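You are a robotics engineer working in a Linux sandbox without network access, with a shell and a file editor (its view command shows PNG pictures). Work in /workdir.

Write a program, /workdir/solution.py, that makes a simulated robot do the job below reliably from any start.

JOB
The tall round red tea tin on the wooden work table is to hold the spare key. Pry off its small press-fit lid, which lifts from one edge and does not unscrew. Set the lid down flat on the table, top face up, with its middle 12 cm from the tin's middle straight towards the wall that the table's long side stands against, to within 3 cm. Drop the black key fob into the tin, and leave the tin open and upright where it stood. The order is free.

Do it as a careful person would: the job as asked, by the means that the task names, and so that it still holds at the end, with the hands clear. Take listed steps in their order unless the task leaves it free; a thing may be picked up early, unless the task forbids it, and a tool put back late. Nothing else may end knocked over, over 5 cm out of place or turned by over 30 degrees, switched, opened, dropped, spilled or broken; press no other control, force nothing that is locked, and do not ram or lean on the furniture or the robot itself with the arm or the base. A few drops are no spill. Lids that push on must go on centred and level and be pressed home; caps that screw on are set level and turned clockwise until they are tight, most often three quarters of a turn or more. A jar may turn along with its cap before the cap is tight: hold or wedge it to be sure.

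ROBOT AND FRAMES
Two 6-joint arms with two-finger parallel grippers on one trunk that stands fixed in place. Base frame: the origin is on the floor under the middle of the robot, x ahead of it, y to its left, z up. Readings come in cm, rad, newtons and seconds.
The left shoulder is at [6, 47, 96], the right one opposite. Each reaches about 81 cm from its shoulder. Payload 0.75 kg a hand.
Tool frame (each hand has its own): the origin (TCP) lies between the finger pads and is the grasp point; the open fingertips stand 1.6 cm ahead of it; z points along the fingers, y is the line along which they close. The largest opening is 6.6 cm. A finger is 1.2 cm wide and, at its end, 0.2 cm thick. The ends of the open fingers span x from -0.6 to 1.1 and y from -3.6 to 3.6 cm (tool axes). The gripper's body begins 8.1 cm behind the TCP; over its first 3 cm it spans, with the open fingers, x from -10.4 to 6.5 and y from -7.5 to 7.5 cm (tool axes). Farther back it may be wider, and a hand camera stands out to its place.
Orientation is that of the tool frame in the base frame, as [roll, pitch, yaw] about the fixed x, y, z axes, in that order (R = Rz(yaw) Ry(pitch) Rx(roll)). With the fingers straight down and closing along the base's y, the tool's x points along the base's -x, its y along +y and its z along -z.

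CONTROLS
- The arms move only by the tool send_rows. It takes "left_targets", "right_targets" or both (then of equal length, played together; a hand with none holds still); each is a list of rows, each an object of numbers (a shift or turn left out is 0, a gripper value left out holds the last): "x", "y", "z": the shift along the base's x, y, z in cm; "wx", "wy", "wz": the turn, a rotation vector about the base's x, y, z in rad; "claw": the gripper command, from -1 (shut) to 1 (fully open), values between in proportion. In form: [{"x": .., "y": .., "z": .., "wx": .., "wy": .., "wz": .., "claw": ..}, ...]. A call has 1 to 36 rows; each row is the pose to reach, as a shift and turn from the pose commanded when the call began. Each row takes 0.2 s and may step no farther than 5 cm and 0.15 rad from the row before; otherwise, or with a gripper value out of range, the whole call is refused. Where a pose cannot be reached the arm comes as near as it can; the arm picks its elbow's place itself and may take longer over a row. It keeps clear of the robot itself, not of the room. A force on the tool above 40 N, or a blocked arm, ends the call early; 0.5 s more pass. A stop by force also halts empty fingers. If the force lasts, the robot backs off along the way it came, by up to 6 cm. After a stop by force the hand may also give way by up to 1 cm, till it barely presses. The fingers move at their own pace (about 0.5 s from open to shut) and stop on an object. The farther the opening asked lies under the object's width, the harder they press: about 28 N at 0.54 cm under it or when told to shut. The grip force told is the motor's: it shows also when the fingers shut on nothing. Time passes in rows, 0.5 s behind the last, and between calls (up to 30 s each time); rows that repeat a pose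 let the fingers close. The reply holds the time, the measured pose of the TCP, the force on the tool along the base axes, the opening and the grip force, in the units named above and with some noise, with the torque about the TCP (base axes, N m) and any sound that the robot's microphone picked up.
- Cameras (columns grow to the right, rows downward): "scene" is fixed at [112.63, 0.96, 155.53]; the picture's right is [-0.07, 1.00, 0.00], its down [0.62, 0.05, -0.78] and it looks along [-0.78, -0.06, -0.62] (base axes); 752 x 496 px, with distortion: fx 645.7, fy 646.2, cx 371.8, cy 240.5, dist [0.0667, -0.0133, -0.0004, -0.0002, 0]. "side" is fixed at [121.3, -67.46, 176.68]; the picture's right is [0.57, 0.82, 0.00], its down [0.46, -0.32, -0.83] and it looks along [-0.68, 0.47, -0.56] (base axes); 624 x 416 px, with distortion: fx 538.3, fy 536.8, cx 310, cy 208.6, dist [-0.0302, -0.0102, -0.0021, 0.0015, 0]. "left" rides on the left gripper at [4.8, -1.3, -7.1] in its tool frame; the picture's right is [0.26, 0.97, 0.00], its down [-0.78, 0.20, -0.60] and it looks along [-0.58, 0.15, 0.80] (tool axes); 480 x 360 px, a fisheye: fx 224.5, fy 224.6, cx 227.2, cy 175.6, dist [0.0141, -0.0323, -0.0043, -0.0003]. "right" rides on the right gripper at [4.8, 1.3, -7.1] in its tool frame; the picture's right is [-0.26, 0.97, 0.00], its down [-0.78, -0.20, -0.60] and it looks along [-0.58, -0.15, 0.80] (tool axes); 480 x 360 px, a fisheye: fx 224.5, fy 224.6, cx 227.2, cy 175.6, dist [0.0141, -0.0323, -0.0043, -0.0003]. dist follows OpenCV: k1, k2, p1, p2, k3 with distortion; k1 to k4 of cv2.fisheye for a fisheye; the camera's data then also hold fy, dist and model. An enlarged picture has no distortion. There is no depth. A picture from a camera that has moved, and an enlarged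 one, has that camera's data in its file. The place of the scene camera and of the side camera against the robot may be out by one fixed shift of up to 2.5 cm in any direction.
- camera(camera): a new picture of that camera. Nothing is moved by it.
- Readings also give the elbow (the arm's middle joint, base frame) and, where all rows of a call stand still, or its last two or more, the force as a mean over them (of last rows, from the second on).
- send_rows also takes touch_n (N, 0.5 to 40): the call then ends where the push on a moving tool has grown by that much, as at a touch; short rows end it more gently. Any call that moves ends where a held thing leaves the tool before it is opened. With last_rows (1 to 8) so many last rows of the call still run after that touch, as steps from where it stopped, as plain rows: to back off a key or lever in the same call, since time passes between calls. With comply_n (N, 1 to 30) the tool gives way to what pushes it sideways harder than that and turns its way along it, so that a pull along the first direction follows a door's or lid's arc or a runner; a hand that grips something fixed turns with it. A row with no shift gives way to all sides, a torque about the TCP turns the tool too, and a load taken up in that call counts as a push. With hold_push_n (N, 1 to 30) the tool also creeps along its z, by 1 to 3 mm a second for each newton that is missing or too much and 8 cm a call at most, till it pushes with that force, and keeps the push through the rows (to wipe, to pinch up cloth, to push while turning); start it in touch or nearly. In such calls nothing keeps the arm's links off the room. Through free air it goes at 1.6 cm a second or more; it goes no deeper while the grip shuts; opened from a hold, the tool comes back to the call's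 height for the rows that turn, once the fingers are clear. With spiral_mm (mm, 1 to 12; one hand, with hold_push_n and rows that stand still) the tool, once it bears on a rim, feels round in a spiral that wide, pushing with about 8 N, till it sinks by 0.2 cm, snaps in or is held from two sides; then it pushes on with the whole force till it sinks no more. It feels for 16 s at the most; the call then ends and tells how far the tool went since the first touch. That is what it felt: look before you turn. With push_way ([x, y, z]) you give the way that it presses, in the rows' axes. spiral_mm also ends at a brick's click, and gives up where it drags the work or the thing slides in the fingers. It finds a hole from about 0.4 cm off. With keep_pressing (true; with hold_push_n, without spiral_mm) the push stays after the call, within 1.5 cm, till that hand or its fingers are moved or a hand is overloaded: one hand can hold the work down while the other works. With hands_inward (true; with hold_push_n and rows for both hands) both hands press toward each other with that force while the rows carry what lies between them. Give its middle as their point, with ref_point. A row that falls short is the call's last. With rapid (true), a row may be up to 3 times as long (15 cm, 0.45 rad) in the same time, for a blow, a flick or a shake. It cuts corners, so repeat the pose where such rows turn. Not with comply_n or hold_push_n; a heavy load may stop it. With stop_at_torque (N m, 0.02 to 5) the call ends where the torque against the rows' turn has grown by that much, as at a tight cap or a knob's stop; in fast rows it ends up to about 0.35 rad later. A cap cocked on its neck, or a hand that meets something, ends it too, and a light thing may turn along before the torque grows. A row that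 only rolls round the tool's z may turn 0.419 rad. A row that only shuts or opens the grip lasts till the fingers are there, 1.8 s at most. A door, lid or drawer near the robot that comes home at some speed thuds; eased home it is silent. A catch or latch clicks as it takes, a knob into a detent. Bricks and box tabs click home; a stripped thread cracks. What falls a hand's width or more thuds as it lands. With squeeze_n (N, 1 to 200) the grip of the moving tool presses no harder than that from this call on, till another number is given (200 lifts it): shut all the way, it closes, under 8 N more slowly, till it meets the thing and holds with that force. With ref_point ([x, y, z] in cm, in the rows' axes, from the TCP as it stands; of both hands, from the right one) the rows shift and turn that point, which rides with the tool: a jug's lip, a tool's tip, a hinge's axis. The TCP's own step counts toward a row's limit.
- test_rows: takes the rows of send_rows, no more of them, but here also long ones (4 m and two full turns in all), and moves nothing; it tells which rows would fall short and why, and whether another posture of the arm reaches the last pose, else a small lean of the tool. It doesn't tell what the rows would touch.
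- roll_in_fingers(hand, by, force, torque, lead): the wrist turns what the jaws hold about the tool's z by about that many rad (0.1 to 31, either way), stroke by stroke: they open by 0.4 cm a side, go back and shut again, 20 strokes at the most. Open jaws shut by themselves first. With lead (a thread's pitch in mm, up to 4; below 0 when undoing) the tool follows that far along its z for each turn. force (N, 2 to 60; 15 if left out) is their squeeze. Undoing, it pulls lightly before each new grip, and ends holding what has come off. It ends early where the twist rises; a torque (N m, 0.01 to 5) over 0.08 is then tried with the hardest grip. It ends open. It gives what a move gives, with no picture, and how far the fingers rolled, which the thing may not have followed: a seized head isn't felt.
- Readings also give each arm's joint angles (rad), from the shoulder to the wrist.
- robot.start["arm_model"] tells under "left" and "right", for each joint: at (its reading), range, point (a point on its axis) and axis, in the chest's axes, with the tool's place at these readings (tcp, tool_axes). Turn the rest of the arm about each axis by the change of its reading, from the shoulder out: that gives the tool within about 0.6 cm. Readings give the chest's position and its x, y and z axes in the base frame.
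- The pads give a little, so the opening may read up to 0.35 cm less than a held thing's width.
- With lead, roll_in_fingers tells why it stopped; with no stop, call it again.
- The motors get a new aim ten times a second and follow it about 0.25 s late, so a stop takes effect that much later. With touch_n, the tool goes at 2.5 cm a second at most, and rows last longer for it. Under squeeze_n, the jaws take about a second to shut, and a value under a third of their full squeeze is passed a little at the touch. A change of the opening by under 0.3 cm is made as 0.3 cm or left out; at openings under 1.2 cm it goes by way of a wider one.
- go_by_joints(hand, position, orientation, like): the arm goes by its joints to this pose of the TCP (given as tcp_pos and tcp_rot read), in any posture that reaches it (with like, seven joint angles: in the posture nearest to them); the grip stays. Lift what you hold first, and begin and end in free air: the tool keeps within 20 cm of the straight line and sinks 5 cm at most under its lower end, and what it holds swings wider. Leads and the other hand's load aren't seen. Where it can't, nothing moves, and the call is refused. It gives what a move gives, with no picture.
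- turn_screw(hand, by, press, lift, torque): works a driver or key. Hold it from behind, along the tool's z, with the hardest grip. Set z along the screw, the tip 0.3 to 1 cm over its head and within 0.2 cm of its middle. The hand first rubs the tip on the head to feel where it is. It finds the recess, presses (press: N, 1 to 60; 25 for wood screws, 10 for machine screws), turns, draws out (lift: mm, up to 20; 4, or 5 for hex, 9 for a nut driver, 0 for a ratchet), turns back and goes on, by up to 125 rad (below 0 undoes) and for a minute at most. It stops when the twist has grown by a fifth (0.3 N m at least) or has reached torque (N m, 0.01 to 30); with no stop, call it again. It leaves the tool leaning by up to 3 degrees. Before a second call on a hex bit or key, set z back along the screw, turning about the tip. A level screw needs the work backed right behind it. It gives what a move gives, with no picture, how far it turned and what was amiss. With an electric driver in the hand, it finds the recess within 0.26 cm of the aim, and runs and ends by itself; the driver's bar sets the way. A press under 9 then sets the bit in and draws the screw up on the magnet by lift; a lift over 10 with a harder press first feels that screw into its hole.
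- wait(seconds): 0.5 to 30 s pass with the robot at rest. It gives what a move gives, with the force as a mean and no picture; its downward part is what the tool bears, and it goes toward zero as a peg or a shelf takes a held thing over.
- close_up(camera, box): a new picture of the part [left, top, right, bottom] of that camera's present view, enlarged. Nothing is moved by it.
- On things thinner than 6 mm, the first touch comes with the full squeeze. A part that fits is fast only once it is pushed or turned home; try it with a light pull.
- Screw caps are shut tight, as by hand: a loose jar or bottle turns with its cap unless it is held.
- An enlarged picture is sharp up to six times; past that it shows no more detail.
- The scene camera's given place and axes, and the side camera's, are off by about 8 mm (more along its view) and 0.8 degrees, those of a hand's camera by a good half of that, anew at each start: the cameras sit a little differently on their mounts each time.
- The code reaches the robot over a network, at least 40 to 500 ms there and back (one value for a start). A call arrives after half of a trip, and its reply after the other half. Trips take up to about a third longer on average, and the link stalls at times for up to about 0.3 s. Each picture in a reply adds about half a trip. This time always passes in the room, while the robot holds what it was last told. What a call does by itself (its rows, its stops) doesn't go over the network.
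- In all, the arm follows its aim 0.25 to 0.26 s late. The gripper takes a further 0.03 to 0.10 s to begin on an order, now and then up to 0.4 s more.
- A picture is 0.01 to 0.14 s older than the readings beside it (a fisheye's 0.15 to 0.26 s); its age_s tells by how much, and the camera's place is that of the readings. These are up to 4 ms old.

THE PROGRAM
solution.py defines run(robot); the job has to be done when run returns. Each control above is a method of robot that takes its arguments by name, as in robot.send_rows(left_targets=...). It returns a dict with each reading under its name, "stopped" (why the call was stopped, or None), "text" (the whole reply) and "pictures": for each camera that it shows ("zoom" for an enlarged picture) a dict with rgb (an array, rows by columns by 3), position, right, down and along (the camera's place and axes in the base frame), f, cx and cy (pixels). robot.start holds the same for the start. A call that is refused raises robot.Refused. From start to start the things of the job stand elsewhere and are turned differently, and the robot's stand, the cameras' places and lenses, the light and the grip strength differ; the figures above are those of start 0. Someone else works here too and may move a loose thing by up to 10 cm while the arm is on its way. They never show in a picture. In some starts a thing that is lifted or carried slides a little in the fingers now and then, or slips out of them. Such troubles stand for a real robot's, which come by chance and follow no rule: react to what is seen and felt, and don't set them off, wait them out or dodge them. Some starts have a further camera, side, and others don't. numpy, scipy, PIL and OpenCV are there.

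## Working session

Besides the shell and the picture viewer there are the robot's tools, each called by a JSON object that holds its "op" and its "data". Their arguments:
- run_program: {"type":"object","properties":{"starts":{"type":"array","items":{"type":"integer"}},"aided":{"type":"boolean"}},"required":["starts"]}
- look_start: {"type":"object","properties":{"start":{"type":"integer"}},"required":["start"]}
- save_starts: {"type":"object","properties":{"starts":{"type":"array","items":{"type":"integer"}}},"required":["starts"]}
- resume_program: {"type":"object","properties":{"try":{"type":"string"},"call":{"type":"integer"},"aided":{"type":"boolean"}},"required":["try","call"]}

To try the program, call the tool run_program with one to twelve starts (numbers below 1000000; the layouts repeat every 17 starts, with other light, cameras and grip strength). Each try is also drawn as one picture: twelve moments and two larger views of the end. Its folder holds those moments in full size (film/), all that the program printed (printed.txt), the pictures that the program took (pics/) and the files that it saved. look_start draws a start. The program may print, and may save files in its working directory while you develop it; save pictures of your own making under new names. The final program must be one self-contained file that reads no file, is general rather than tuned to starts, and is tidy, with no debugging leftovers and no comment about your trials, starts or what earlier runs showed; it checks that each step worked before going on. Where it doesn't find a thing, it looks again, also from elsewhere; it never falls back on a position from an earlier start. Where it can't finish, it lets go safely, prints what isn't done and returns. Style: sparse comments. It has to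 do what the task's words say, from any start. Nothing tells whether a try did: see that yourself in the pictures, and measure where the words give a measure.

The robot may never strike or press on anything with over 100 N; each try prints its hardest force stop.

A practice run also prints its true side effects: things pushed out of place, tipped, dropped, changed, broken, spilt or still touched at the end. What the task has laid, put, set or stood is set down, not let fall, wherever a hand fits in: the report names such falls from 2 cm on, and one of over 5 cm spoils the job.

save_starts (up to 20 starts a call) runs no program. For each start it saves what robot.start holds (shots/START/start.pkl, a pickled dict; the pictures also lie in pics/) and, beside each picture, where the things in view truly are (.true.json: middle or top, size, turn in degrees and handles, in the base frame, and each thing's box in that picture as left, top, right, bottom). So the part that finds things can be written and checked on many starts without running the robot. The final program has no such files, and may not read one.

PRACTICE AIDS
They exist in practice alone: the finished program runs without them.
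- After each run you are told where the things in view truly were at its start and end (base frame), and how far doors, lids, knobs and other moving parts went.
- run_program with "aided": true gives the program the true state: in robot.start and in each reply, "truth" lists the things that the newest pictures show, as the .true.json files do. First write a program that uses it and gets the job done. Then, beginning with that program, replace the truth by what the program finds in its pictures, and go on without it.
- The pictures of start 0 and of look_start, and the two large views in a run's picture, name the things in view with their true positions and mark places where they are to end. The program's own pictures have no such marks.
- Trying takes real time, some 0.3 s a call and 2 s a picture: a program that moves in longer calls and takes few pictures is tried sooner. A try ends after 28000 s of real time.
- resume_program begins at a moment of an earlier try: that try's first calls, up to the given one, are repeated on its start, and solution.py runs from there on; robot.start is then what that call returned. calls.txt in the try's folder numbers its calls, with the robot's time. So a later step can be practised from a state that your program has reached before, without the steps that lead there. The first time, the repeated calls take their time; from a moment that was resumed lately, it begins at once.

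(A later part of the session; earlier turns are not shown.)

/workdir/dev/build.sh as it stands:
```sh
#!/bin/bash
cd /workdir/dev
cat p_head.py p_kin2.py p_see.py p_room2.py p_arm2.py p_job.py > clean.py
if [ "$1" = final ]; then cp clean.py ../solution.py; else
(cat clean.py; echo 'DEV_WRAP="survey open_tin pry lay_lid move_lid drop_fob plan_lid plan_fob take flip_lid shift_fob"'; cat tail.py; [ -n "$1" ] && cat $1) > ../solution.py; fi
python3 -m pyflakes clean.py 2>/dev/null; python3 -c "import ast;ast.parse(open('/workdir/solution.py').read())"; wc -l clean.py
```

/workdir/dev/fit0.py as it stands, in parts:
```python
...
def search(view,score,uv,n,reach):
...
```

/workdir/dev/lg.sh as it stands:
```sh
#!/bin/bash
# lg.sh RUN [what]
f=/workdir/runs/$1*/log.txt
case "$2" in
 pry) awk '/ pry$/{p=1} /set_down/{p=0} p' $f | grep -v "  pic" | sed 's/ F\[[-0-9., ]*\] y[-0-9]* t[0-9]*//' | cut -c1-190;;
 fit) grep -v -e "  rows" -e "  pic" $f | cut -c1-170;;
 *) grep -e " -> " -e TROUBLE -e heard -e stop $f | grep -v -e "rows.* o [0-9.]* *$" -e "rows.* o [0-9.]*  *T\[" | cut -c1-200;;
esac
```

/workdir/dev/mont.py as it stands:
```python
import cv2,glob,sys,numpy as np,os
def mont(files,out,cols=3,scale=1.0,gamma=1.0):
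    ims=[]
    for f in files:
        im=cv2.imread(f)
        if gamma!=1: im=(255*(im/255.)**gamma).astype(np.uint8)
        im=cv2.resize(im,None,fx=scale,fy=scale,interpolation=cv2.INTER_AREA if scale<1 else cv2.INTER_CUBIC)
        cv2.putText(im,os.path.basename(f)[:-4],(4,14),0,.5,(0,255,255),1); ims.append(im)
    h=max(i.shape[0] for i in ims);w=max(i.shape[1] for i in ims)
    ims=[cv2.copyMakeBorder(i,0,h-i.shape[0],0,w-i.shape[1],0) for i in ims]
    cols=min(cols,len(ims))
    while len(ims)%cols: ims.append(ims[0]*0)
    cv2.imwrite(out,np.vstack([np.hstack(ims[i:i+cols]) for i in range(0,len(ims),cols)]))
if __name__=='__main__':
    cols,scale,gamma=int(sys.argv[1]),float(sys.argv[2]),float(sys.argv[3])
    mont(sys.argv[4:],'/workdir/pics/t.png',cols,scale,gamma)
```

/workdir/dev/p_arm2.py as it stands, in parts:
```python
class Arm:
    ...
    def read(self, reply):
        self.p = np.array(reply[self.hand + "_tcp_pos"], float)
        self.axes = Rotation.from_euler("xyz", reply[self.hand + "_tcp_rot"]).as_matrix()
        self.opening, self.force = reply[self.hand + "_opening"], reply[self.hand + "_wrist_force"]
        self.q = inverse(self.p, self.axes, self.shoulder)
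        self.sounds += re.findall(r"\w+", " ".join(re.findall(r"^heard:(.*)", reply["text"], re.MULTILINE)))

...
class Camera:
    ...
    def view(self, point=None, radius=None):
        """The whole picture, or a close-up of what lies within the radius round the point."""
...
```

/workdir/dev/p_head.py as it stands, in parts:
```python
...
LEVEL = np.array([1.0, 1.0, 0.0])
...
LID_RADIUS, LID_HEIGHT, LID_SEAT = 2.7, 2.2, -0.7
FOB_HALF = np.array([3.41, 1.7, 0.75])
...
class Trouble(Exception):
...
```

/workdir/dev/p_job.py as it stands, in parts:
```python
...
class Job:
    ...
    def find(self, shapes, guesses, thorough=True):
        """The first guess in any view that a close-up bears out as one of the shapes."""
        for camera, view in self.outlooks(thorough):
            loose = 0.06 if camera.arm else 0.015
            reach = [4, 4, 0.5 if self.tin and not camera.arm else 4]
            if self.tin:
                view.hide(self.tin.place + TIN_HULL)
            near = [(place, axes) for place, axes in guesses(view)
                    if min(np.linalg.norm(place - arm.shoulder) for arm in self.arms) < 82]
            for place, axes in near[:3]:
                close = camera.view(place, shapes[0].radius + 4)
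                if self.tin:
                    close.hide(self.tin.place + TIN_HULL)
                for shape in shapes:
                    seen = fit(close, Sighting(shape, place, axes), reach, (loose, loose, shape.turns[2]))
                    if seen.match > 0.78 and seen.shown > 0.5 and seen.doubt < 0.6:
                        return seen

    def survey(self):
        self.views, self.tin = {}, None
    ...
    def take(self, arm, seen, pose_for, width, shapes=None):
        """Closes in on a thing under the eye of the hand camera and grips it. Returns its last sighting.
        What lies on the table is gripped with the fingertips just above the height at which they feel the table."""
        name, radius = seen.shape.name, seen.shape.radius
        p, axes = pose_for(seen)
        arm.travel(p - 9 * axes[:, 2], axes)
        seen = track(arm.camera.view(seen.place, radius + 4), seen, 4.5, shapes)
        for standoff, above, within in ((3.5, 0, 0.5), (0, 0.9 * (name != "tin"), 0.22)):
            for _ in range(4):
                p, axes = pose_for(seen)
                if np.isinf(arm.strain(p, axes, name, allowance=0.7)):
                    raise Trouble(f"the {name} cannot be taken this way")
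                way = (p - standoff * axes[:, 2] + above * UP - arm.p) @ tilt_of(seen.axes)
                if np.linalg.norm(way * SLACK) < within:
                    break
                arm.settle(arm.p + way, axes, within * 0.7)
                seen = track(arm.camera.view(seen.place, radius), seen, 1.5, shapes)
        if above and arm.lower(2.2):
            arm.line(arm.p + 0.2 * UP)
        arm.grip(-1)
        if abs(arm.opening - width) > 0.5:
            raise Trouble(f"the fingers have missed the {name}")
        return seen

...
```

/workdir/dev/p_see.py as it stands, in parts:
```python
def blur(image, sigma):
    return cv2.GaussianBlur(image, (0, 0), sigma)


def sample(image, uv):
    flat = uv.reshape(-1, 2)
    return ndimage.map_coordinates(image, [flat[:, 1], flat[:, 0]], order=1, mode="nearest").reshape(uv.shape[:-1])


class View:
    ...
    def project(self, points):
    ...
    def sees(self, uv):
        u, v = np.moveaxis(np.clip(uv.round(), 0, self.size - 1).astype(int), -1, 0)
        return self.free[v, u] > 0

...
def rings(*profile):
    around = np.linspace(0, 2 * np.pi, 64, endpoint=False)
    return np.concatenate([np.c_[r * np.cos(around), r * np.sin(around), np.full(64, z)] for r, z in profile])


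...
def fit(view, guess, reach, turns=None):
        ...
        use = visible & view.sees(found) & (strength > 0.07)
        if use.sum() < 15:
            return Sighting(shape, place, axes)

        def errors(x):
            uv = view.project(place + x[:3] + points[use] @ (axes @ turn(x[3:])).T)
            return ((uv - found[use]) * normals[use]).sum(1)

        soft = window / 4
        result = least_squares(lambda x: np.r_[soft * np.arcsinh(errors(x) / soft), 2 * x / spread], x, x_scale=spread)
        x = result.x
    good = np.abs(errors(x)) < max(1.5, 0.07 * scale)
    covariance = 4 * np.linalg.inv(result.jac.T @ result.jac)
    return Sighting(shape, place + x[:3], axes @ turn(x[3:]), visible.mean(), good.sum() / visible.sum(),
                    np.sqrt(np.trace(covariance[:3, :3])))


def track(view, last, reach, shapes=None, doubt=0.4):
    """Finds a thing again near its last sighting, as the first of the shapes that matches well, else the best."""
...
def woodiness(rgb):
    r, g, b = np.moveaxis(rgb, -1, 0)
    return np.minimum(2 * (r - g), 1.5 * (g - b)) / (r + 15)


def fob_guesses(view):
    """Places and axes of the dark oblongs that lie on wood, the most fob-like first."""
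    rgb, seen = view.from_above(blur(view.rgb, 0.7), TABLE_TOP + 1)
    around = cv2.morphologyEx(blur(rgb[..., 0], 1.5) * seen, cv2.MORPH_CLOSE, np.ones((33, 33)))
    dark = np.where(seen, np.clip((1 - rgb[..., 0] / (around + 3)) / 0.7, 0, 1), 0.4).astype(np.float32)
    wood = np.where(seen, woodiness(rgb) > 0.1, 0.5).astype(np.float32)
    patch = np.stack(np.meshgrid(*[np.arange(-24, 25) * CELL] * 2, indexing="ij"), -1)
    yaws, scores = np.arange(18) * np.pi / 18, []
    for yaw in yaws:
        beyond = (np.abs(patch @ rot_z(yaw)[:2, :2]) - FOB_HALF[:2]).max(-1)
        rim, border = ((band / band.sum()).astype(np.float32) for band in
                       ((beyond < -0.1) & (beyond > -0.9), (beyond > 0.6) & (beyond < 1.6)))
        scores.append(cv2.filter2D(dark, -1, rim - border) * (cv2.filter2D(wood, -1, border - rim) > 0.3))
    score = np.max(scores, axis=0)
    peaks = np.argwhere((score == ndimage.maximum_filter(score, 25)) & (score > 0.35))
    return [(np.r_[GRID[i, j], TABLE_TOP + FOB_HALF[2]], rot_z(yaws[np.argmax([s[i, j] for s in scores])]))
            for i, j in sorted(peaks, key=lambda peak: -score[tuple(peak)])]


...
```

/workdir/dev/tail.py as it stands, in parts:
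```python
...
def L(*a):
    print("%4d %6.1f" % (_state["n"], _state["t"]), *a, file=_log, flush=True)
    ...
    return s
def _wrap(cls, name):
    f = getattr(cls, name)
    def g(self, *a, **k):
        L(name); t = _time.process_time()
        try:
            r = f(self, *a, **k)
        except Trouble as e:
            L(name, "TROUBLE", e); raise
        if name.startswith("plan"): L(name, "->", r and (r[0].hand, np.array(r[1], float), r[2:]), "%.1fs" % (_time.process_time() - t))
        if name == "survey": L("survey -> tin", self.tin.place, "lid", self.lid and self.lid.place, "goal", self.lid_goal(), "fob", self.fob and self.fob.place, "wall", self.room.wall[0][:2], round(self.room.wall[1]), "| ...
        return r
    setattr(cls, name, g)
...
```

{"op": "run_program", "data": {"starts": [21,27,18,23,24,25,26,28], "aided": true}}

```text
start 21: the program ran to its end; ended at 136 s after 109 calls; force stops 0; side effects: none; picture: runs/016_start21/film.png
truly, at the start (base frame, cm): round red tea caddy middle [59.6, 22.3, 87.3], turned -180.0 degrees; round red tea caddy lid middle [59.6, 22.3, 95.9], turned -180.0 degrees; work table top [100.0, 40.5, 78.0], turned -180.0 degrees; key fob middle [37.3, 1.6, 78.7], turned 44.0 degrees
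truly, at the end (base frame, cm): round red tea caddy middle [59.8, 22.3, 87.3], turned -180.0 degrees; round red tea caddy lid middle [59.6, 33.8, 79.1], turned 150.0 degrees; work table top [100.0, 40.5, 78.0], turned -180.0 degrees; key fob middle [60.0, 22.8, 83.1], turned 4.0 degrees
truly, parts that move: bristles turns from -50 (shut) to 50 (open) degrees: -0.9 at the start, -0.9 to -0.9 on the way, -0.9 at the end; bristles turns from -50 (shut) to 50 (open) degrees: 0 at the start, 0 to 0 on the way, 0 at the end; bristles turns from -50 (shut) to 50 (open) degrees: -0.9 at the start, -0.9 to -0.9 on the way, -0.9 at the end; bristles turns from -50 (shut) to 50 (open) degrees: 0 at the start, 0 to 0 on the way, 0 at the end; bristles turns from -50 (shut) to 50 (open) degrees: -0.9 at the start, -0.9 to -0.9 on the way, -0.9 at the end; left work table drawer slides from 0 (shut) to 330 (open) mm: 0 at the start, 0 to 0 on the way, 0 at the end; bristles turns from -50 (shut) to 50 (open) degrees: 0 at the start, 0 to 0 on the way, 0 at the end; bristles turns from -50 (shut) to 50 (open) degrees: -0.9 at the start, -0.9 to -0.9 on the way, -0.9 at the end
Done.

start 27: the program ran to its end; ended at 150 s after 134 calls; force stops 0; side effects: none; picture: runs/016_start27/film.png
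truly, at the start (base frame, cm): round red tea caddy middle [55.8, 2.6, 87.3], turned 135.0 degrees; round red tea caddy lid middle [55.8, 2.6, 95.9], turned 135.0 degrees; work table top [117.0, -24.4, 78.0], turned 135.0 degrees; key fob middle [43.0, -17.5, 78.7], turned -4.0 degrees
truly, at the end (base frame, cm): round red tea caddy middle [55.3, 2.5, 87.3], turned 133.0 degrees; round red tea caddy lid middle [63.6, 10.5, 79.1], turned 121.0 degrees; work table top [117.0, -24.4, 78.0], turned 135.0 degrees; key fob middle [55.3, 3.9, 83.1], turned -89.0 degrees; round caddy top [55.3, 2.5, 78.4], turned 133.0 degrees
truly, parts that move: bristles turns from -50 (shut) to 50 (open) degrees: -0.9 at the start, -0.9 to -0.9 on the way, -0.9 at the end; bristles turns from -50 (shut) to 50 (open) degrees: -0.9 at the start, -0.9 to -0.9 on the way, -0.9 at the end; left work table drawer slides from 0 (shut) to 330 (open) mm: 0 at the start, 0 to 0 on the way, 0 at the end; bristles turns from -50 (shut) to 50 (open) degrees: 0 at the start, 0 to 0 on the way, 0 at the end; bristles turns from -50 (shut) to 50 (open) degrees: -0.9 at the start, -0.9 to -0.9 on the way, -0.9 at the end; bristles turns from -50 (shut) to 50 (open) degrees: 0 at the start, 0 to 0 on the way, 0 at the end; bristles turns from -50 (shut) to 50 (open) degrees: -0.9 at the start, -0.9 to -0.9 on the way, -0.9 at the end; bristles turns from -50 (shut) to 50 (open) degrees: 0 at the start, 0 to 0 on the way, 0 at the end
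Done.

start 18: the program ran to its end; ended at 307 s after 260 calls; force stops 0; side effects: none; picture: runs/016_start18/film.png
truly, at the start (base frame, cm): round red tea caddy middle [56.2, 12.1, 87.3], turned -180.0 degrees; round red tea caddy lid middle [56.2, 12.1, 95.9], turned -180.0 degrees; work table top [100.0, 35.5, 78.0], turned -180.0 degrees; key fob middle [35.3, 7.9, 78.7], turned 145.0 degrees; round caddy top [56.2, 12.1, 78.4], turned -180.0 degrees
truly, at the end (base frame, cm): round red tea caddy middle [56.6, 11.9, 87.3], turned -180.0 degrees; round red tea caddy lid middle [57.0, 23.9, 79.1], turned 161.0 degrees; work table top [100.0, 35.5, 78.0], turned -180.0 degrees; round caddy top [56.6, 11.9, 78.4], turned -180.0 degrees
truly, parts that move: bristles turns from -50 (shut) to 50 (open) degrees: -0.9 at the start, -0.9 to -0.9 on the way, -0.9 at the end; bristles turns from -50 (shut) to 50 (open) degrees: 0 at the start, 0 to 0 on the way, 0 at the end; bristles turns from -50 (shut) to 50 (open) degrees: -0.9 at the start, -0.9 to -0.9 on the way, -0.9 at the end; left work table drawer slides from 0 (shut) to 330 (open) mm: 0 at the start, 0 to 0 on the way, 0 at the end; bristles turns from -50 (shut) to 50 (open) degrees: 0 at the start, 0 to 0 on the way, 0 at the end; bristles turns from -50 (shut) to 50 (open) degrees: -0.9 at the start, -0.9 to -0.9 on the way, -0.9 at the end; bristles turns from -50 (shut) to 50 (open) degrees: 0 at the start, 0 to 0 on the way, 0 at the end; bristles turns from -50 (shut) to 50 (open) degrees: -0.9 at the start, -0.9 to -0.9 on the way, -0.9 at the end
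Done.

start 23: the program ran to its end; ended at 400 s after 244 calls; force stops 0; side effects: none; picture: runs/016_start23/film.png
truly, at the start (base frame, cm): round red tea caddy middle [32.6, 23.3, 87.3], turned -180.0 degrees; round red tea caddy lid middle [32.6, 23.3, 95.9], turned -180.0 degrees; work table top [100.0, 35.5, 78.0], turned -180.0 degrees; key fob middle [28.4, 13.3, 78.7], turned 144.0 degrees
truly, at the end (base frame, cm): round red tea caddy middle [32.7, 23.1, 87.3], turned -176.0 degrees; round red tea caddy lid middle [32.1, 34.6, 79.1], turned -163.0 degrees; work table top [100.0, 35.5, 78.0], turned -180.0 degrees; key fob middle [33.1, 22.8, 81.3], turned -87.0 degrees
truly, parts that move: bristles turns from -50 (shut) to 50 (open) degrees: -0.9 at the start, -0.9 to -0.9 on the way, -0.9 at the end; bristles turns from -50 (shut) to 50 (open) degrees: 0 at the start, 0 to 0 on the way, 0 at the end; bristles turns from -50 (shut) to 50 (open) degrees: -0.9 at the start, -0.9 to -0.9 on the way, -0.9 at the end; bristles turns from -50 (shut) to 50 (open) degrees: 0 at the start, 0 to 0 on the way, 0 at the end; bristles turns from -50 (shut) to 50 (open) degrees: -0.9 at the start, -0.9 to -0.9 on the way, -0.9 at the end; bristles turns from -50 (shut) to 50 (open) degrees: 0 at the start, 0 to 0 on the way, 0 at the end; bristles turns from -50 (shut) to 50 (open) degrees: -0.9 at the start, -0.9 to -0.9 on the way, -0.9 at the end; bristles turns from -50 (shut) to 50 (open) degrees: 0 at the start, 0 to 0 on the way, 0 at the end
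Trying again: the fob is not where it was
Trying again: the fob is not where it was
Trying again: the fob is not where it was
Trying again: the fob is not where it was
Trying again: the fob is not where it was
Trying again: the fob is not where it was
Trying again: the fob is not where it was
Trying again: the fob is not where it was
Trying again: the fob is not where it was
Trying again: the fob is not where it was
Not done: the fob is not in the tin

start 24: the program ran to its end; ended at 249 s after 173 calls; force stops 0; side effects: none; picture: runs/016_start24/film.png
truly, at the start (base frame, cm): round red tea caddy middle [33.9, 31.2, 87.3], turned -180.0 degrees; round red tea caddy lid middle [33.9, 31.2, 95.9], turned -180.0 degrees; work table top [100.0, 35.5, 78.0], turned -180.0 degrees; key fob middle [28.6, 11.8, 78.7], turned -126.0 degrees
truly, at the end (base frame, cm): round red tea caddy middle [33.7, 31.2, 87.3], turned -178.0 degrees; round red tea caddy lid middle [33.4, 43.6, 79.1], turned -146.0 degrees; work table top [100.0, 35.5, 78.0], turned -180.0 degrees
truly, parts that move: bristles turns from -50 (shut) to 50 (open) degrees: -0.9 at the start, -0.9 to -0.9 on the way, -0.9 at the end; bristles turns from -50 (shut) to 50 (open) degrees: 0 at the start, 0 to 0 on the way, 0 at the end; bristles turns from -50 (shut) to 50 (open) degrees: -0.9 at the start, -0.9 to -0.9 on the way, -0.9 at the end; bristles turns from -50 (shut) to 50 (open) degrees: 0 at the start, 0 to 0 on the way, 0 at the end; bristles turns from -50 (shut) to 50 (open) degrees: -0.9 at the start, -0.9 to -0.9 on the way, -0.9 at the end; bristles turns from -50 (shut) to 50 (open) degrees: 0 at the start, 0 to 0 on the way, 0 at the end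; bristles turns from -50 (shut) to 50 (open) degrees: -0.9 at the start, -0.9 to -0.9 on the way, -0.9 at the end; bristles turns from -50 (shut) to 50 (open) degrees: 0 at the start, 0 to 0 on the way, 0 at the end
Trying again: the fingers have missed the fob
Not done: the fob is not in the tin

start 25: the program ran to its end; ended at 120 s after 104 calls; force stops 0; side effects: none; picture: runs/016_start25/film.png
truly, at the start (base frame, cm): round red tea caddy middle [38.7, 19.1, 87.3], turned -180.0 degrees; round red tea caddy lid middle [38.7, 19.1, 95.9], turned -180.0 degrees; work table top [100.0, 35.5, 78.0], turned -180.0 degrees; key fob middle [44.2, 6.6, 78.7], turned 111.0 degrees; round caddy top [38.7, 19.1, 78.4], turned -180.0 degrees
truly, at the end (base frame, cm): round red tea caddy middle [38.7, 19.2, 87.3], turned -180.0 degrees; round red tea caddy lid middle [38.8, 30.9, 79.1], turned -177.0 degrees; work table top [100.0, 35.5, 78.0], turned -180.0 degrees; round caddy top [38.7, 19.2, 78.4], turned -180.0 degrees
truly, parts that move: bristles turns from -50 (shut) to 50 (open) degrees: -0.9 at the start, -0.9 to -0.9 on the way, -0.9 at the end; bristles turns from -50 (shut) to 50 (open) degrees: 0 at the start, 0 to 0 on the way, 0 at the end; bristles turns from -50 (shut) to 50 (open) degrees: -0.9 at the start, -0.9 to -0.9 on the way, -0.9 at the end; bristles turns from -50 (shut) to 50 (open) degrees: 0 at the start, 0 to 0 on the way, 0 at the end; bristles turns from -50 (shut) to 50 (open) degrees: -0.9 at the start, -0.9 to -0.9 on the way, -0.9 at the end; bristles turns from -50 (shut) to 50 (open) degrees: 0 at the start, 0 to 0 on the way, 0 at the end; left work table drawer slides from 0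 (shut) to 330 (open) mm: 0 at the start, 0 to 0 on the way, 0 at the end; bristles turns from -50 (shut) to 50 (open) degrees: -0.9 at the start, -0.9 to -0.9 on the way, -0.9 at the end
Done.

start 26: the program ran to its end; ended at 138 s after 132 calls; force stops 0; side effects: none; picture: runs/016_start26/film.png
truly, at the start (base frame, cm): round red tea caddy middle [41.5, 13.7, 87.3], turned -180.0 degrees; round red tea caddy lid middle [41.5, 13.7, 95.9], turned -180.0 degrees; work table top [100.0, 40.5, 78.0], turned -180.0 degrees; key fob middle [28.6, -0.6, 78.7], turned 8.0 degrees; round caddy top [41.5, 13.7, 78.4], turned -180.0 degrees
truly, at the end (base frame, cm): round red tea caddy middle [42.0, 13.6, 87.3], turned -179.0 degrees; round red tea caddy lid middle [42.6, 25.5, 79.1], turned 167.0 degrees; work table top [100.0, 40.5, 78.0], turned -180.0 degrees; key fob middle [41.9, 13.7, 83.1], turned -1.0 degrees; round caddy top [42.0, 13.6, 78.4], turned -179.0 degrees
truly, parts that move: bristles turns from -50 (shut) to 50 (open) degrees: -0.9 at the start, -0.9 to -0.9 on the way, -0.9 at the end; bristles turns from -50 (shut) to 50 (open) degrees: 0 at the start, 0 to 0 on the way, 0 at the end; left work table drawer slides from 0 (shut) to 330 (open) mm: 0 at the start, 0 to 0 on the way, 0 at the end; bristles turns from -50 (shut) to 50 (open) degrees: -0.9 at the start, -0.9 to -0.9 on the way, -0.9 at the end; bristles turns from -50 (shut) to 50 (open) degrees: 0 at the start, 0 to 0 on the way, 0 at the end; bristles turns from -50 (shut) to 50 (open) degrees: -0.9 at the start, -0.9 to -0.9 on the way, -0.9 at the end; bristles turns from -50 (shut) to 50 (open) degrees: 0 at the start, 0 to 0 on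 the way, 0 at the end; bristles turns from -50 (shut) to 50 (open) degrees: -0.9 at the start, -0.9 to -0.9 on the way, -0.9 at the end
Done.

start 28: the program ran to its end; ended at 129 s after 121 calls; force stops 0; side effects: none; picture: runs/016_start28/film.png
truly, at the start (base frame, cm): round red tea caddy middle [43.6, 20.7, 87.3], turned -180.0 degrees; round red tea caddy lid middle [43.6, 20.7, 95.9], turned -180.0 degrees; work table top [105.0, 35.5, 78.0], turned -180.0 degrees; key fob middle [49.9, 4.3, 78.7], turned 106.0 degrees; round caddy top [43.6, 20.7, 78.4], turned -180.0 degrees
truly, at the end (base frame, cm): round red tea caddy middle [43.9, 20.5, 87.3], turned 176.0 degrees; round red tea caddy lid middle [44.1, 32.2, 79.1], turned 142.0 degrees; work table top [105.0, 35.5, 78.0], turned -180.0 degrees; key fob middle [44.1, 22.6, 83.1], turned 24.0 degrees; round caddy top [43.9, 20.5, 78.4], turned 176.0 degrees
truly, parts that move: bristles turns from -50 (shut) to 50 (open) degrees: -0.9 at the start, -0.9 to -0.9 on the way, -0.9 at the end; bristles turns from -50 (shut) to 50 (open) degrees: 0 at the start, 0 to 0 on the way, 0 at the end; bristles turns from -50 (shut) to 50 (open) degrees: -0.9 at the start, -0.9 to -0.9 on the way, -0.9 at the end; bristles turns from -50 (shut) to 50 (open) degrees: 0 at the start, 0 to 0 on the way, 0 at the end; bristles turns from -50 (shut) to 50 (open) degrees: -0.9 at the start, -0.9 to -0.9 on the way, -0.9 at the end; bristles turns from -50 (shut) to 50 (open) degrees: 0 at the start, 0 to 0 on the way, 0 at the end; left work table drawer slides from 0 (shut) to 330 (open) mm: 0 at the start, 0 to 0 on the way, 0 at the end; bristles turns from -50 (shut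) to 50 (open) degrees: -0.9 at the start, -0.9 to -0.9 on the way, -0.9 at the end
Done.
```

```bash
cd /workdir; cat > dev/sv.py <<'EOF'
import re,sys,glob,numpy as np
np.set_printoptions(precision=1,suppress=True)
def vec(s): return np.array([float(x) for x in re.split(r'[, ]+',s.strip())])
for f in sorted(glob.glob(f'/workdir/runs/{sys.argv[1]}*/log.txt')):
    out=[]
    for l in open(f):
        m=re.search(r'survey -> tin \[(.*?)\] lid \[(.*?)\].*\| .*',l)
        if m:
            T=re.search(r'T\[(.*?)\]',l); Ld=re.search(r'L\[(.*?)\]',l)
            if T and Ld: out.append(((vec(m[2])-vec(m[1]))-(vec(Ld[1])-vec(T[1])))[:2])
    print(f.split('/')[3],*out[:5])
EOF
python3 dev/sv.py 016; for s in 18 23 24; do echo == $s; dev/lg.sh 016_start$s | cut -c1-190 | head -16; done
```

```text
016_start18 [1.2 2. ] [1.2 2. ] [1.3 2. ] [1.2 2. ] [1.2 2. ]
016_start21 [-0.3  0.3] [-0.3  0.3]
016_start23 [-0.2  0.4] [-0.2  0.3] [0.4 0.1] [0.4 0.1] [0.4 0.1]
016_start24 [-0.1  0.1] [-0.1 -0. ] [-0.1 -0. ]
016_start25 [-0.1 -0. ] [-0.   0.1]
016_start26 [ 0.1 -0.2] [ 0.1 -0.2]
016_start27 [0.1 0.2] [0.2 0.2]
016_start28 [-0.1  0.2] [-0.2  0.1]
== 18
  14    3.5 survey -> tin [56.63 10.97 96.6 ] lid False goal [56.52 22.97 79.1 ] fob [36.82  6.17 78.59] wall [-0.01  1.  ] 64 | T[56.2, 12.1, 87.3] y-180 t0 L[56.2, 12.1, 95.9] y-180 t0 F[3
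  14    3.5 plan_lid -> ('left', array([-1.05,  0.65,  0.  ]), (np.float64(-1.3089969389957472),)) 0.3s
  23   21.4   rows l 1 [-0.16  0.09 -0.5 ]  -> [56.4  11.75 96.54] [3.12 0.65 2.09] F [13. -6. 12.] o 5.29  heard: pop T[56.5, 11.9, 87.3] y-180 t0 L[56.6, 11.9, 95.8] y-180 t0 F[35.3, 7.9, 
  54   58.5 survey -> tin [56.42 11.77 96.6 ] lid [57.96 25.74 79.02] goal [56.31 23.77 79.1 ] fob [36.43  7.07 78.57] wall [-0.01  1.  ] 64 | T[56.5, 12.0, 87.3] y-180 t0 L[56.8, 24.0, 79.1
  54   58.5 plan_fob -> ('left', array([3.14, 0.2 , 0.  ]), ()) 0.1s
  94  112.8   rows l 3 [0 0 0] 1 -> [55.16 11.25 98.57] [ 3.14 -1.37  0.  ] F [-2.  2. -1.] o 6.6  heard: thud T[56.6, 11.9, 87.3] y-180 t0 L[56.8, 24.0, 79.1] y166 t0 F[57.0, 10.8, 83.1] y4
 113  138.9 survey -> tin [56.57 11.66 96.6 ] lid [57.95 25.75 78.97] goal [56.46 23.66 79.1 ] fob None wall [-0.01  1.  ] 64 | T[56.6, 11.9, 87.3] y-180 t0 L[56.8, 24.0, 79.1] y166 t0 F[57.
 113  138.9 plan_lid -> ('left', array([-1.31,  0.5 ,  0.  ]), (np.float64(-1.3089969389957472),)) 0.4s
 163  194.6 survey -> tin [56.56 11.67 96.6 ] lid [58.15 25.83 78.99] goal [56.45 23.67 79.1 ] fob None wall [-0.01  1.  ] 64 | T[56.6, 11.9, 87.3] y-180 t0 L[56.9, 24.1, 79.1] y164 t0 F[57.
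 163  194.6 plan_lid -> ('left', array([-1.31,  0.5 ,  0.  ]), (np.float64(-1.3089969389957472),)) 0.4s
 213  251.5 survey -> tin [56.55 11.69 96.6 ] lid [58.19 26.07 78.96] goal [56.43 23.69 79.1 ] fob None wall [-0.01  1.  ] 64 | T[56.6, 11.9, 87.3] y-180 t0 L[57.0, 24.3, 79.1] y163 t0 F[57.
 213  251.5 plan_lid -> ('left', array([-1.31,  0.5 ,  0.  ]), (np.float64(-1.3089969389957472),)) 0.4s
 260  307.1 survey -> tin [56.53 11.7  96.6 ] lid [58.14 25.71 79.05] goal [56.42 23.7  79.1 ] fob None wall [-0.01  1.  ] 64 | T[56.6, 11.9, 87.3] y-180 t0 L[57.0, 23.9, 79.1] y161 t0 F[57.
== 23
  14    1.8 survey -> tin [34.91 22.75 96.6 ] lid False goal [34.95 34.75 79.1 ] fob [31.97 11.9  78.57] wall [0. 1.] 61 | T[32.6, 23.3, 87.3] y-180 t0 L[32.6, 23.3, 95.9] y-180 t0 F[28.4, 1
  14    1.8 plan_lid -> ('left', array([-2.09,  0.5 ,  0.  ]), (np.float64(-1.832595714594046),)) 0.4s
  27   35.8   rows l 2 [0.05 0.1  0.  ]  -> [33.   23.29 97.41] [3.03 0.58 1.02] F [ 5. -2. 25.] o 5.25  heard: pop T[32.7, 23.0, 87.3] y-176 t0 L[32.6, 23.1, 96.0] y-175 t3 F[28.4, 13.3, 78
  55   71.0 survey -> tin [32.92 22.92 96.6 ] lid [32.08 34.79 78.74] goal [32.96 34.91 79.1 ] fob [29.9  12.32 78.57] wall [0. 1.] 61 | T[32.7, 23.1, 87.3] y-176 t0 L[32.1, 34.6, 79.1] y-16
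  55   71.0 plan_fob -> ('left', array([0. , 0.4, 1. ]), ()) 0.1s
 102  144.3 survey -> tin [32.93 22.96 96.6 ] lid [32.08 34.79 78.75] goal [32.96 34.96 79.1 ] fob [ 36.52 -19.04  78.78] wall [0. 1.] 61 | T[32.7, 23.1, 87.3] y-176 t0 L[32.1, 34.6, 79.1] y
 102  144.3 plan_fob -> ('right', array([0. , 0.1, 0. ]), ()) 0.3s
 104  163.0 take TROUBLE the fob is not where it was
 104  163.0 drop_fob TROUBLE the fob is not where it was
 116  169.6 survey -> tin [32.93 22.96 96.6 ] lid [32.71 34.59 78.84] goal [32.97 34.96 79.1 ] fob [ 36.53 -19.04  78.78] wall [0. 1.] 61 | T[32.7, 23.1, 87.3] y-176 t0 L[32.1, 34.6, 79.1] y
 116  169.6 plan_fob -> ('right', array([0. , 0.1, 0. ]), ()) 0.2s
 119  188.5 take TROUBLE the fob is not where it was
 119  188.5 drop_fob TROUBLE the fob is not where it was
 131  195.2 survey -> tin [32.93 22.96 96.6 ] lid [32.69 34.59 78.85] goal [32.96 34.96 79.1 ] fob [ 36.53 -19.03  78.78] wall [0. 1.] 61 | T[32.7, 23.1, 87.3] y-176 t0 L[32.1, 34.6, 79.1] y
 131  195.2 plan_fob -> ('right', array([0. , 0.1, 0. ]), ()) 0.1s
 134  213.6 take TROUBLE the fob is not where it was
== 24
  14    1.5 survey -> tin [33.12 29.82 96.6 ] lid False goal [33.03 41.82 79.1 ] fob [28.44 11.27 78.54] wall [-0.01  1.  ] 62 | T[33.9, 31.2, 87.3] y-180 t0 L[33.9, 31.2, 95.9] y-180 t0 F[2
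  14    1.5 plan_lid -> ('left', array([-2.09,  0.5 ,  0.  ]), (np.float64(-1.5707963267948966),)) 0.5s
  26   26.9   rows l 2 [ 0.06  0.09 -0.5 ]  -> [33.53 30.99 96.61] [3.11 0.52 1.06] F [ 9.  4. 34.] o 5.23  heard: pop T[33.8, 31.1, 87.3] y-179 t0 L[33.7, 31.2, 95.9] y-176 t1 F[28.6, 11.8,
  48   55.4 survey -> tin [33.54 31.11 96.6 ] lid [33.   43.56 78.57] goal [33.45 43.11 79.1 ] fob [28.89 12.64 78.48] wall [-0.01  1.  ] 62 | T[33.8, 31.2, 87.3] y-178 t0 L[33.4, 43.6, 79.1
  48   55.4 plan_fob -> ('left', array([0. , 0.4, 0. ]), ()) 0.2s
  98  123.6 survey -> tin [33.44 31.17 96.6 ] lid [33.01 43.55 78.55] goal [33.35 43.17 79.1 ] fob [63.26 43.76 78.83] wall [-0.01  1.  ] 62 | T[33.7, 31.2, 87.3] y-178 t0 L[33.4, 43.6, 79.1
  98  123.6 plan_fob -> ('left', array([0. , 0.3, 0. ]), ()) 0.1s
 117  158.5 take TROUBLE the fingers have missed the fob
 117  158.5 drop_fob TROUBLE the fingers have missed the fob
 173  249.2 survey -> tin [33.45 31.16 96.6 ] lid [33.02 43.54 78.55] goal [33.36 43.16 79.1 ] fob None wall [-0.01  1.  ] 62 | T[33.7, 31.2, 87.3] y-178 t0 L[33.4, 43.6, 79.1] y-146 t0 F[33
```

```bash
cd /workdir; grep -n -B6 "survey ->" runs/016_start23/log.txt | grep "fit" | sed -n 1,14p | cut -c1-130; echo; sed -n '/^  9[0-9]/,/^ 117/p' runs/016_start24/log.txt | grep fit | cut -c1-130; echo;  sed -n '/^  4[5-9]/,/^  54/p' runs/016_start18/log.txt | grep -e fit -e pic | cut -c1-130; python3 dev/mont.py 4 0.6 1 $(ls runs/016_start23/fit10[0-4]_fob*|head -4) $(ls runs/016_start24/fit09[6-9]_fob* runs/016_start24/fit1[01]?_fob*|head -6) runs/016_start18/fit05[0-3]_{tin,lid}* 2>&1 | tail -1
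```

```text
18-  12    1.8   fit fingers [ 29.6  -47.06 116.83] moved [-0.4  -0.07  0.98] up [-0.01  0.   -1.  ] s 1.00 m 0.97 d 0.03
21-  14    1.8   fit fob [31.97 11.9  78.57] moved [-0.03 -0.1  -0.18] up [0.02 0.   1.  ] s 1.00 m 1.00 d 0.29
75-  52   71.0   fit tin [35.07 22.41 96.72] moved [ 2.14 -0.5   0.12] up [-0.  0.  1.] s 0.98 m 0.95 d 0.16
78-  54   71.0   fit lid [32.08 34.79 78.74] moved [-0.19 -0.06 -0.36] up [-0.01  0.01  1.  ] s 0.87 m 0.98 d 0.26
80-  55   71.0   fit fob [29.9  12.32 78.57] moved [ 0.15 -0.18 -0.18] up [0.02 0.   1.  ] s 1.00 m 1.00 d 0.29
152- 101  144.3   fit fob [35.73 54.32 78.76] moved [-0.77  0.32  0.01] up [-0.  0.  1.] s 0.53 m 0.21 d 0.31
153- 101  144.3   fit fob- [35.46 52.02 78.73] moved [-1.04 -1.98 -0.02] up [ 0. -0.  1.] s 1.00 m 0.34 d 0.32
155- 102  144.3   fit fob [ 36.53 -19.04  78.79] moved [0.28 0.21 0.04] up [ 0.01 -0.    1.  ] s 1.00 m 0.36 d 0.31
156- 102  144.3   fit fob- [ 36.52 -19.04  78.78] moved [0.27 0.21 0.03] up [ 0.01 -0.    1.  ] s 1.00 m 0.84 d 0.31
190- 114  169.6   fit tin [32.92 22.97 96.59] moved [-0.01  0.   -0.01] up [-0.  0.  1.] s 1.00 m 0.95 d 0.16
193- 116  169.6   fit fob [ 36.53 -19.04  78.77] moved [0.28 0.21 0.02] up [ 0. -0.  1.] s 1.00 m 0.36 d 0.31
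194- 116  169.6   fit fob- [ 36.53 -19.04  78.78] moved [0.28 0.21 0.03] up [ 0.01 -0.    1.  ] s 1.00 m 0.83 d 0.31
229- 129  195.2   fit tin [32.94 22.96 96.6 ] moved [ 0.01 -0.    0.  ] up [-0.  0.  1.] s 1.00 m 0.95 d 0.16
232- 131  195.2   fit fob [ 36.54 -19.04  78.79] moved [0.29 0.21 0.04] up [ 0.01 -0.    1.  ] s 1.00 m 0.36 d 0.31

  90  123.6   fit tin [33.43 31.18 96.61] moved [-0.01  0.01  0.01] up [-0.01  0.02  1.  ] s 1.00 m 0.97 d 0.14
  92  123.6   fit lid [33.01 43.55 78.55] moved [-0.11  0.18 -0.55] up [-0.01  0.02  1.  ] s 1.00 m 0.92 d 0.21
  93  123.6   fit fob [58.8  44.04 78.7 ] moved [-0.45  0.29 -0.05] up [0.01 0.01 1.  ] s 1.00 m 0.51 d 0.30
  93  123.6   fit fob- [58.81 43.97 78.75] moved [-0.44  0.22 -0.  ] up [ 0.01 -0.    1.  ] s 1.00 m 0.61 d 0.32
  94  123.6   fit fob [ 37.68 -19.09  78.77] moved [-1.82 -0.09  0.02] up [-0. -0.  1.] s 1.00 m 0.19 d 0.32
  94  123.6   fit fob- [ 37.35 -19.13  78.77] moved [-2.15 -0.13  0.02] up [-0. -0.  1.] s 1.00 m 0.31 d 0.33
  95  123.6   fit fob [ 37.56 -19.08  78.73] moved [ 3.31  0.17 -0.02] up [ 0. -0.  1.] s 1.00 m 0.18 d 0.33
  95  123.6   fit fob- [ 37.59 -18.77  78.73] moved [ 3.34  0.48 -0.02] up [ 0. -0.  1.] s 1.00 m 0.60 d 0.31
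  96  123.6   fit tin [32.89 29.85 96.66] moved [-0.55 -1.32  0.06] up [ 0.01 -0.    1.  ] s 1.00 m 0.99 d 0.18
  98  123.6   fit fob [63.1  41.83 78.9 ] moved [ 2.6  -0.17  0.15] up [-0.02 -0.01  1.  ] s 1.00 m 0.29 d 0.39
  98  123.6   fit fob- [63.26 43.76 78.83] moved [2.76 1.76 0.08] up [-0.  0.  1.] s 1.00 m 0.82 d 0.40
 101  138.3   fit fob [60.98 41.2  80.98] moved [-2.29 -2.55  2.15] up [0.17 0.   0.99] s 1.00 m 0.55 d 0.19
 101  138.3   fit fob [62.04 44.28 79.25] moved [-1.23  0.52  0.42] up [ 0.07 -0.03  1.  ] s 1.00 m 0.50 d 0.14
 101  138.3   fit fob- [60.19 41.5  82.21] moved [-3.07 -2.26  3.37] up [0.27 0.01 0.96] s 1.00 m 0.72 d 0.10
 101  138.3   fit fob- [62.03 44.28 79.23] moved [-1.24  0.52  0.4 ] up [ 0.06 -0.01  1.  ] s 1.00 m 0.87 d 0.16
 104  142.8   fit fob [62.11 44.41 79.77] moved [0.08 0.13 0.54] up [ 0.08 -0.06  1.  ] s 1.00 m 0.46 d 0.10
 104  142.8   fit fob [62.13 44.42 79.82] moved [0.11 0.14 0.58] up [ 0.11 -0.12  0.99] s 1.00 m 0.49 d 0.08
 104  142.8   fit fob- [62.05 44.4  79.93] moved [0.03 0.12 0.69] up [ 0.11 -0.    0.99] s 1.00 m 0.86 d 0.12
 109  148.0   fit fob [61.33 43.93 80.81] moved [-0.72 -0.47  0.88] up [0.04 0.01 1.  ] s 1.00 m 0.38 d 0.08
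 109  148.0   fit fob [61.78 43.91 80.44] moved [-0.27 -0.48  0.52] up [0.04 0.01 1.  ] s 1.00 m 0.40 d 0.10
 109  148.0   fit fob- [61.88 44.55 80.52] moved [-0.17  0.16  0.59] up [ 0.1  -0.    0.99] s 1.00 m 0.60 d 0.08
 109  148.0   fit fob- [62.09 44.57 80.36] moved [0.04 0.17 0.44] up [ 0.11 -0.01  0.99] s 1.00 m 0.58 d 0.15
 111  150.3   fit fob [60.82 43.92 80.77] moved [-1.06 -0.64  0.26] up [-0.11 -0.03  0.99] s 1.00 m 0.49 d 0.05
 111  150.3   fit fob [61.78 44.57 80.65] moved [-0.1   0.02  0.13] up [0.13 0.02 0.99] s 1.00 m 0.39 d 0.16
 111  150.3   fit fob- [61.52 44.55 80.56] moved [-0.36 -0.    0.04] up [ 0.03 -0.01  1.  ] s 1.00 m 0.61 d 0.08
 111  150.3   fit fob- [61.79 44.57 80.49] moved [-0.09  0.01 -0.03] up [ 0.08 -0.01  1.  ] s 1.00 m 0.63 d 0.15

  45   48.7   pic camera {'camera': 'scene'} T[56.5, 12.0, 87.3] y-180 t0 L[56.8, 24.0, 79.1] y166 t0 F[35.3, 7.9, 78.7] y145 t0
  46   48.7   pic close_up {'camera': 'scene', 'box': [524, 311, 597, 383]} T[56.5, 12.0, 87.3] y-180 t0 L[56.8, 24.0, 79.1] y166 
  46   48.7   fit lid [56.68 24.03 79.1 ] moved [ 0. -0.  0.] up [ 0. -0.  1.] s 1.00 m 0.26 d 0.32
  47   48.7   pic close_up {'camera': 'side', 'box': [192, 221, 323, 352]} T[56.5, 12.0, 87.3] y-180 t0 L[56.8, 24.0, 79.1] y166 t
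  47   48.7   fit tin [56.83 10.81 96.61] moved [ 0.41 -0.96  0.01] up [-0.01 -0.01  1.  ] s 1.00 m 0.99 d 0.13
  48   48.7   pic camera {'camera': 'side'} T[56.5, 12.0, 87.3] y-180 t0 L[56.8, 24.0, 79.1] y166 t0 F[35.3, 7.9, 78.7] y145 t0
  49   48.7   pic close_up {'camera': 'side', 'box': [258, 345, 342, 416]} T[56.5, 12.0, 87.3] y-180 t0 L[56.8, 24.0, 79.1] y166 t
  49   48.7   fit lid [56.71 23.57 79.1 ] moved [-0.  0.  0.] up [-0.  0.  1.] s 1.00 m 0.20 d 0.25
  51   54.1   pic camera {'camera': 'left'} T[56.5, 12.0, 87.3] y-180 t0 L[56.8, 24.0, 79.1] y166 t0 F[35.3, 7.9, 78.7] y145 t0
  52   54.1   pic close_up {'camera': 'left', 'box': [205, 150, 281, 227]} T[56.5, 12.0, 87.3] y-180 t0 L[56.8, 24.0, 79.1] y166 t
  52   54.1   fit lid [57.96 25.74 79.02] moved [-0.2   0.28 -0.08] up [-0.01 -0.04  1.  ] s 1.00 m 0.92 d 0.13
  53   54.1   pic close_up {'camera': 'scene', 'box': [397, 275, 478, 356]} T[56.5, 12.0, 87.3] y-180 t0 L[56.8, 24.0, 79.1] y166 
  53   54.1   fit fob [36.43  7.07 78.57] moved [-0.32  0.32 -0.18] up [-0.01  0.01  1.  ] s 1.00 m 0.98 d 0.33
```

View /workdir/pics/t.png

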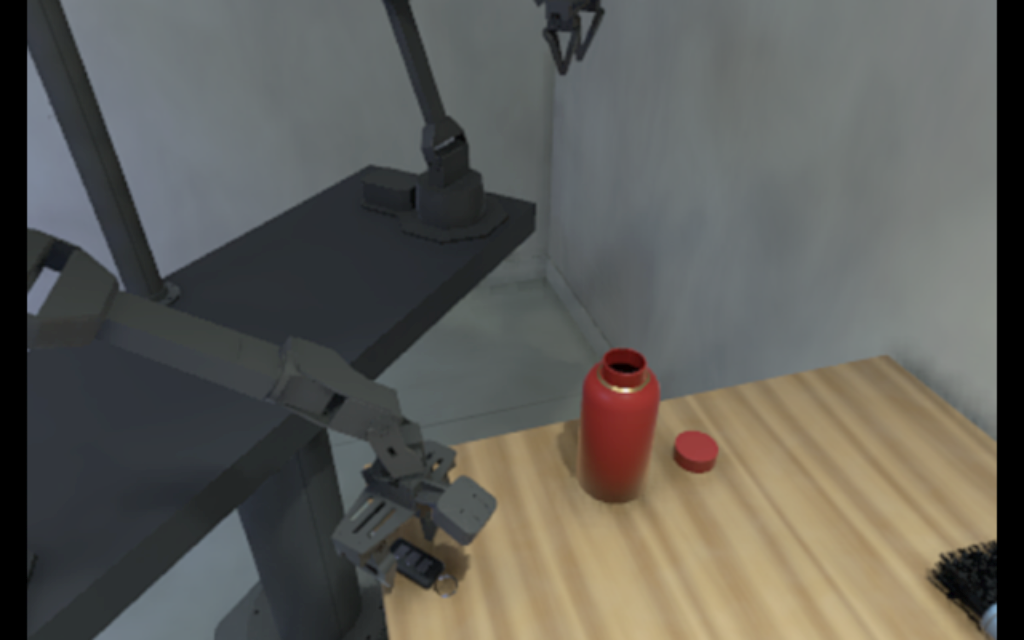

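```bash
cd /workdir; python3 dev/mont.py 4 0.6 1 $(ls runs/016_start23/fit102_fob*|tail -1) $(ls runs/016_start24/fit098_fob*|tail -1) $(ls runs/016_start24/fit101_fob*|tail -1) $(ls runs/016_start24/fit104_fob*|tail -1) runs/016_start18/fit04[69]_lid* runs/016_start18/fit052_lid* runs/016_start18/fit053*
```

```text
(no output)
```

View /workdir/pics/t.png

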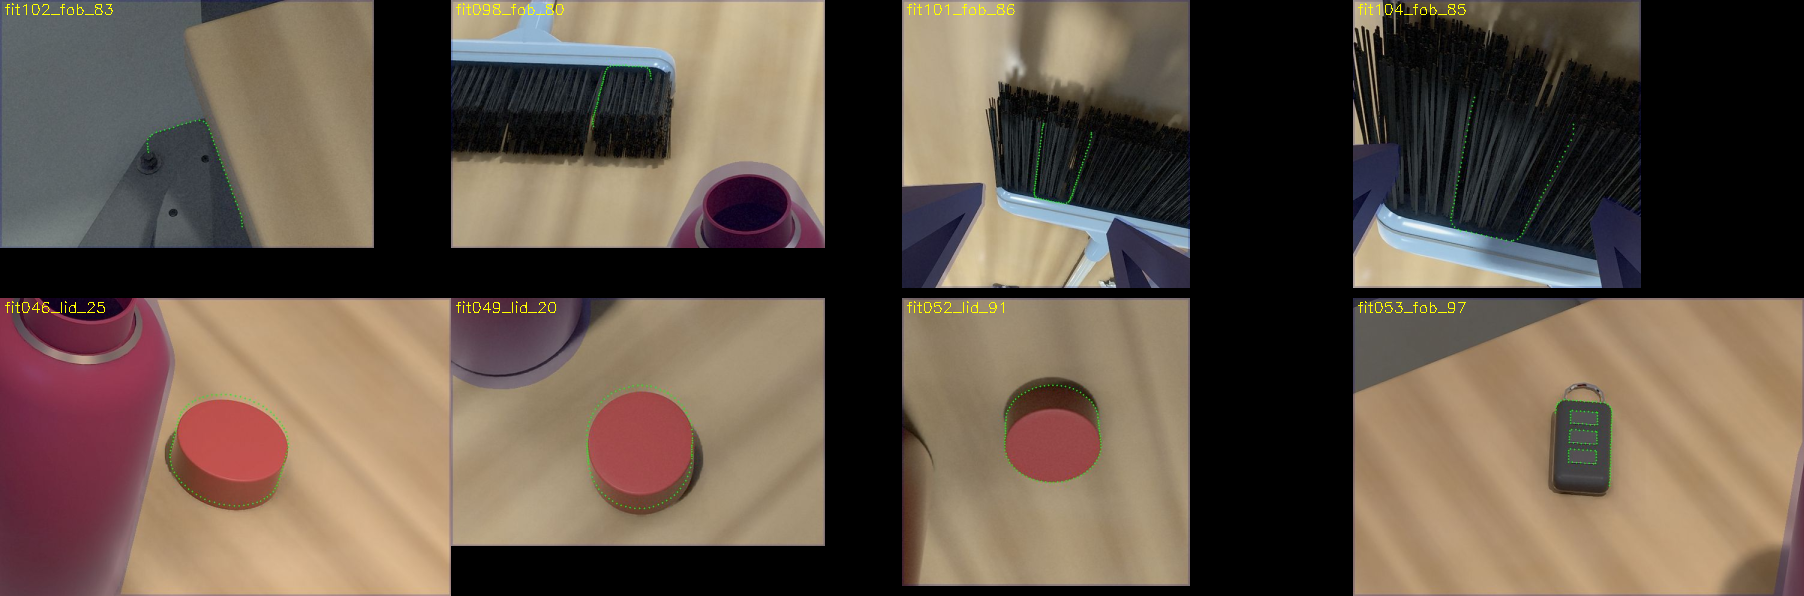

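```bash
cd /workdir/dev; python3 - <<'EOF'
s=open('p_see.py').read()
s=s.replace('''        soft = window / 4
        result = least_squares(lambda x: np.r_[soft * np.arcsinh(errors(x) / soft), 2 * x / spread], x, x_scale=spread)
        x = result.x
''','''        soft = window / 4
        result = least_squares(lambda dx: np.r_[soft * np.arcsinh(errors(x + dx) / soft), 2 * (x + dx) / spread],
                               np.zeros(6), x_scale=spread)
        x = x + result.x
''')
s=s.replace('''def fob_guesses(view):''','''def on_wood(view, seen):
    """Whether the table shows round a thing that should be lying on it."""
    points, _, = seen.shape.edges(view, seen.place, seen.axes)[0]
    return True


def fob_guesses(view):''') if 0 else s
s=s.replace('''def fob_guesses(view):''','''def on_wood(view, seen):
    """Whether the table shows round a lid or fob."""
    half = FOB_HALF * [1.3, 1.65, 0] if seen.shape.name == "fob" else (LID_RADIUS + 1.8) * LEVEL
    uv = view.project(seen.place + rings((1, 0)) * half @ seen.axes.T)
    wood = sample(woodiness(blur(view.rgb, 2)), uv) > 0.06
    return wood[view.sees(uv)].sum() > 0.65 * view.sees(uv).sum()


def fob_guesses(view):''')
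open('p_see.py','w').write(s)
s=open('p_job.py').read()
s=s.replace('''                    if seen.match > 0.78 and seen.shown > 0.5 and seen.doubt < 0.6:
                        return seen
''','''                    if seen.match > 0.78 and seen.shown > 0.5 and seen.doubt < 0.6:
                        if shape.name == "tin" or on_wood(close, seen):
                            return seen
''')
s=s.replace('''        seen = track(arm.camera.view(seen.place, radius + 4), seen, 4.5, shapes)
''','''        view = arm.camera.view(seen.place, radius + 4)
        seen = track(view, seen, 4.5, shapes)
        if name != "tin" and not on_wood(view, seen):
            raise Trouble(f"what lies there is not the {name}")
''')
open('p_job.py','w').write(s)
s=open('tail.py').read()
s=s.replace('''def _wrap(cls''','''_ow0 = on_wood
def on_wood(view, seen):
    half = FOB_HALF * [1.3, 1.65, 0] if seen.shape.name == "fob" else (LID_RADIUS + 1.8) * LEVEL
    uv = view.project(seen.place + rings((1, 0)) * half @ seen.axes.T)
    w = sample(woodiness(blur(view.rgb, 2)), uv)[view.sees(uv)]
    r = _ow0(view, seen); L("  fit wood", r, len(w), np.percentile(w, [10, 35, 60]) if len(w) else "")
    return r
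def _wrap(cls''')
open('tail.py','w').write(s)
EOF
./build.sh
```

```text
1003 clean.py
```

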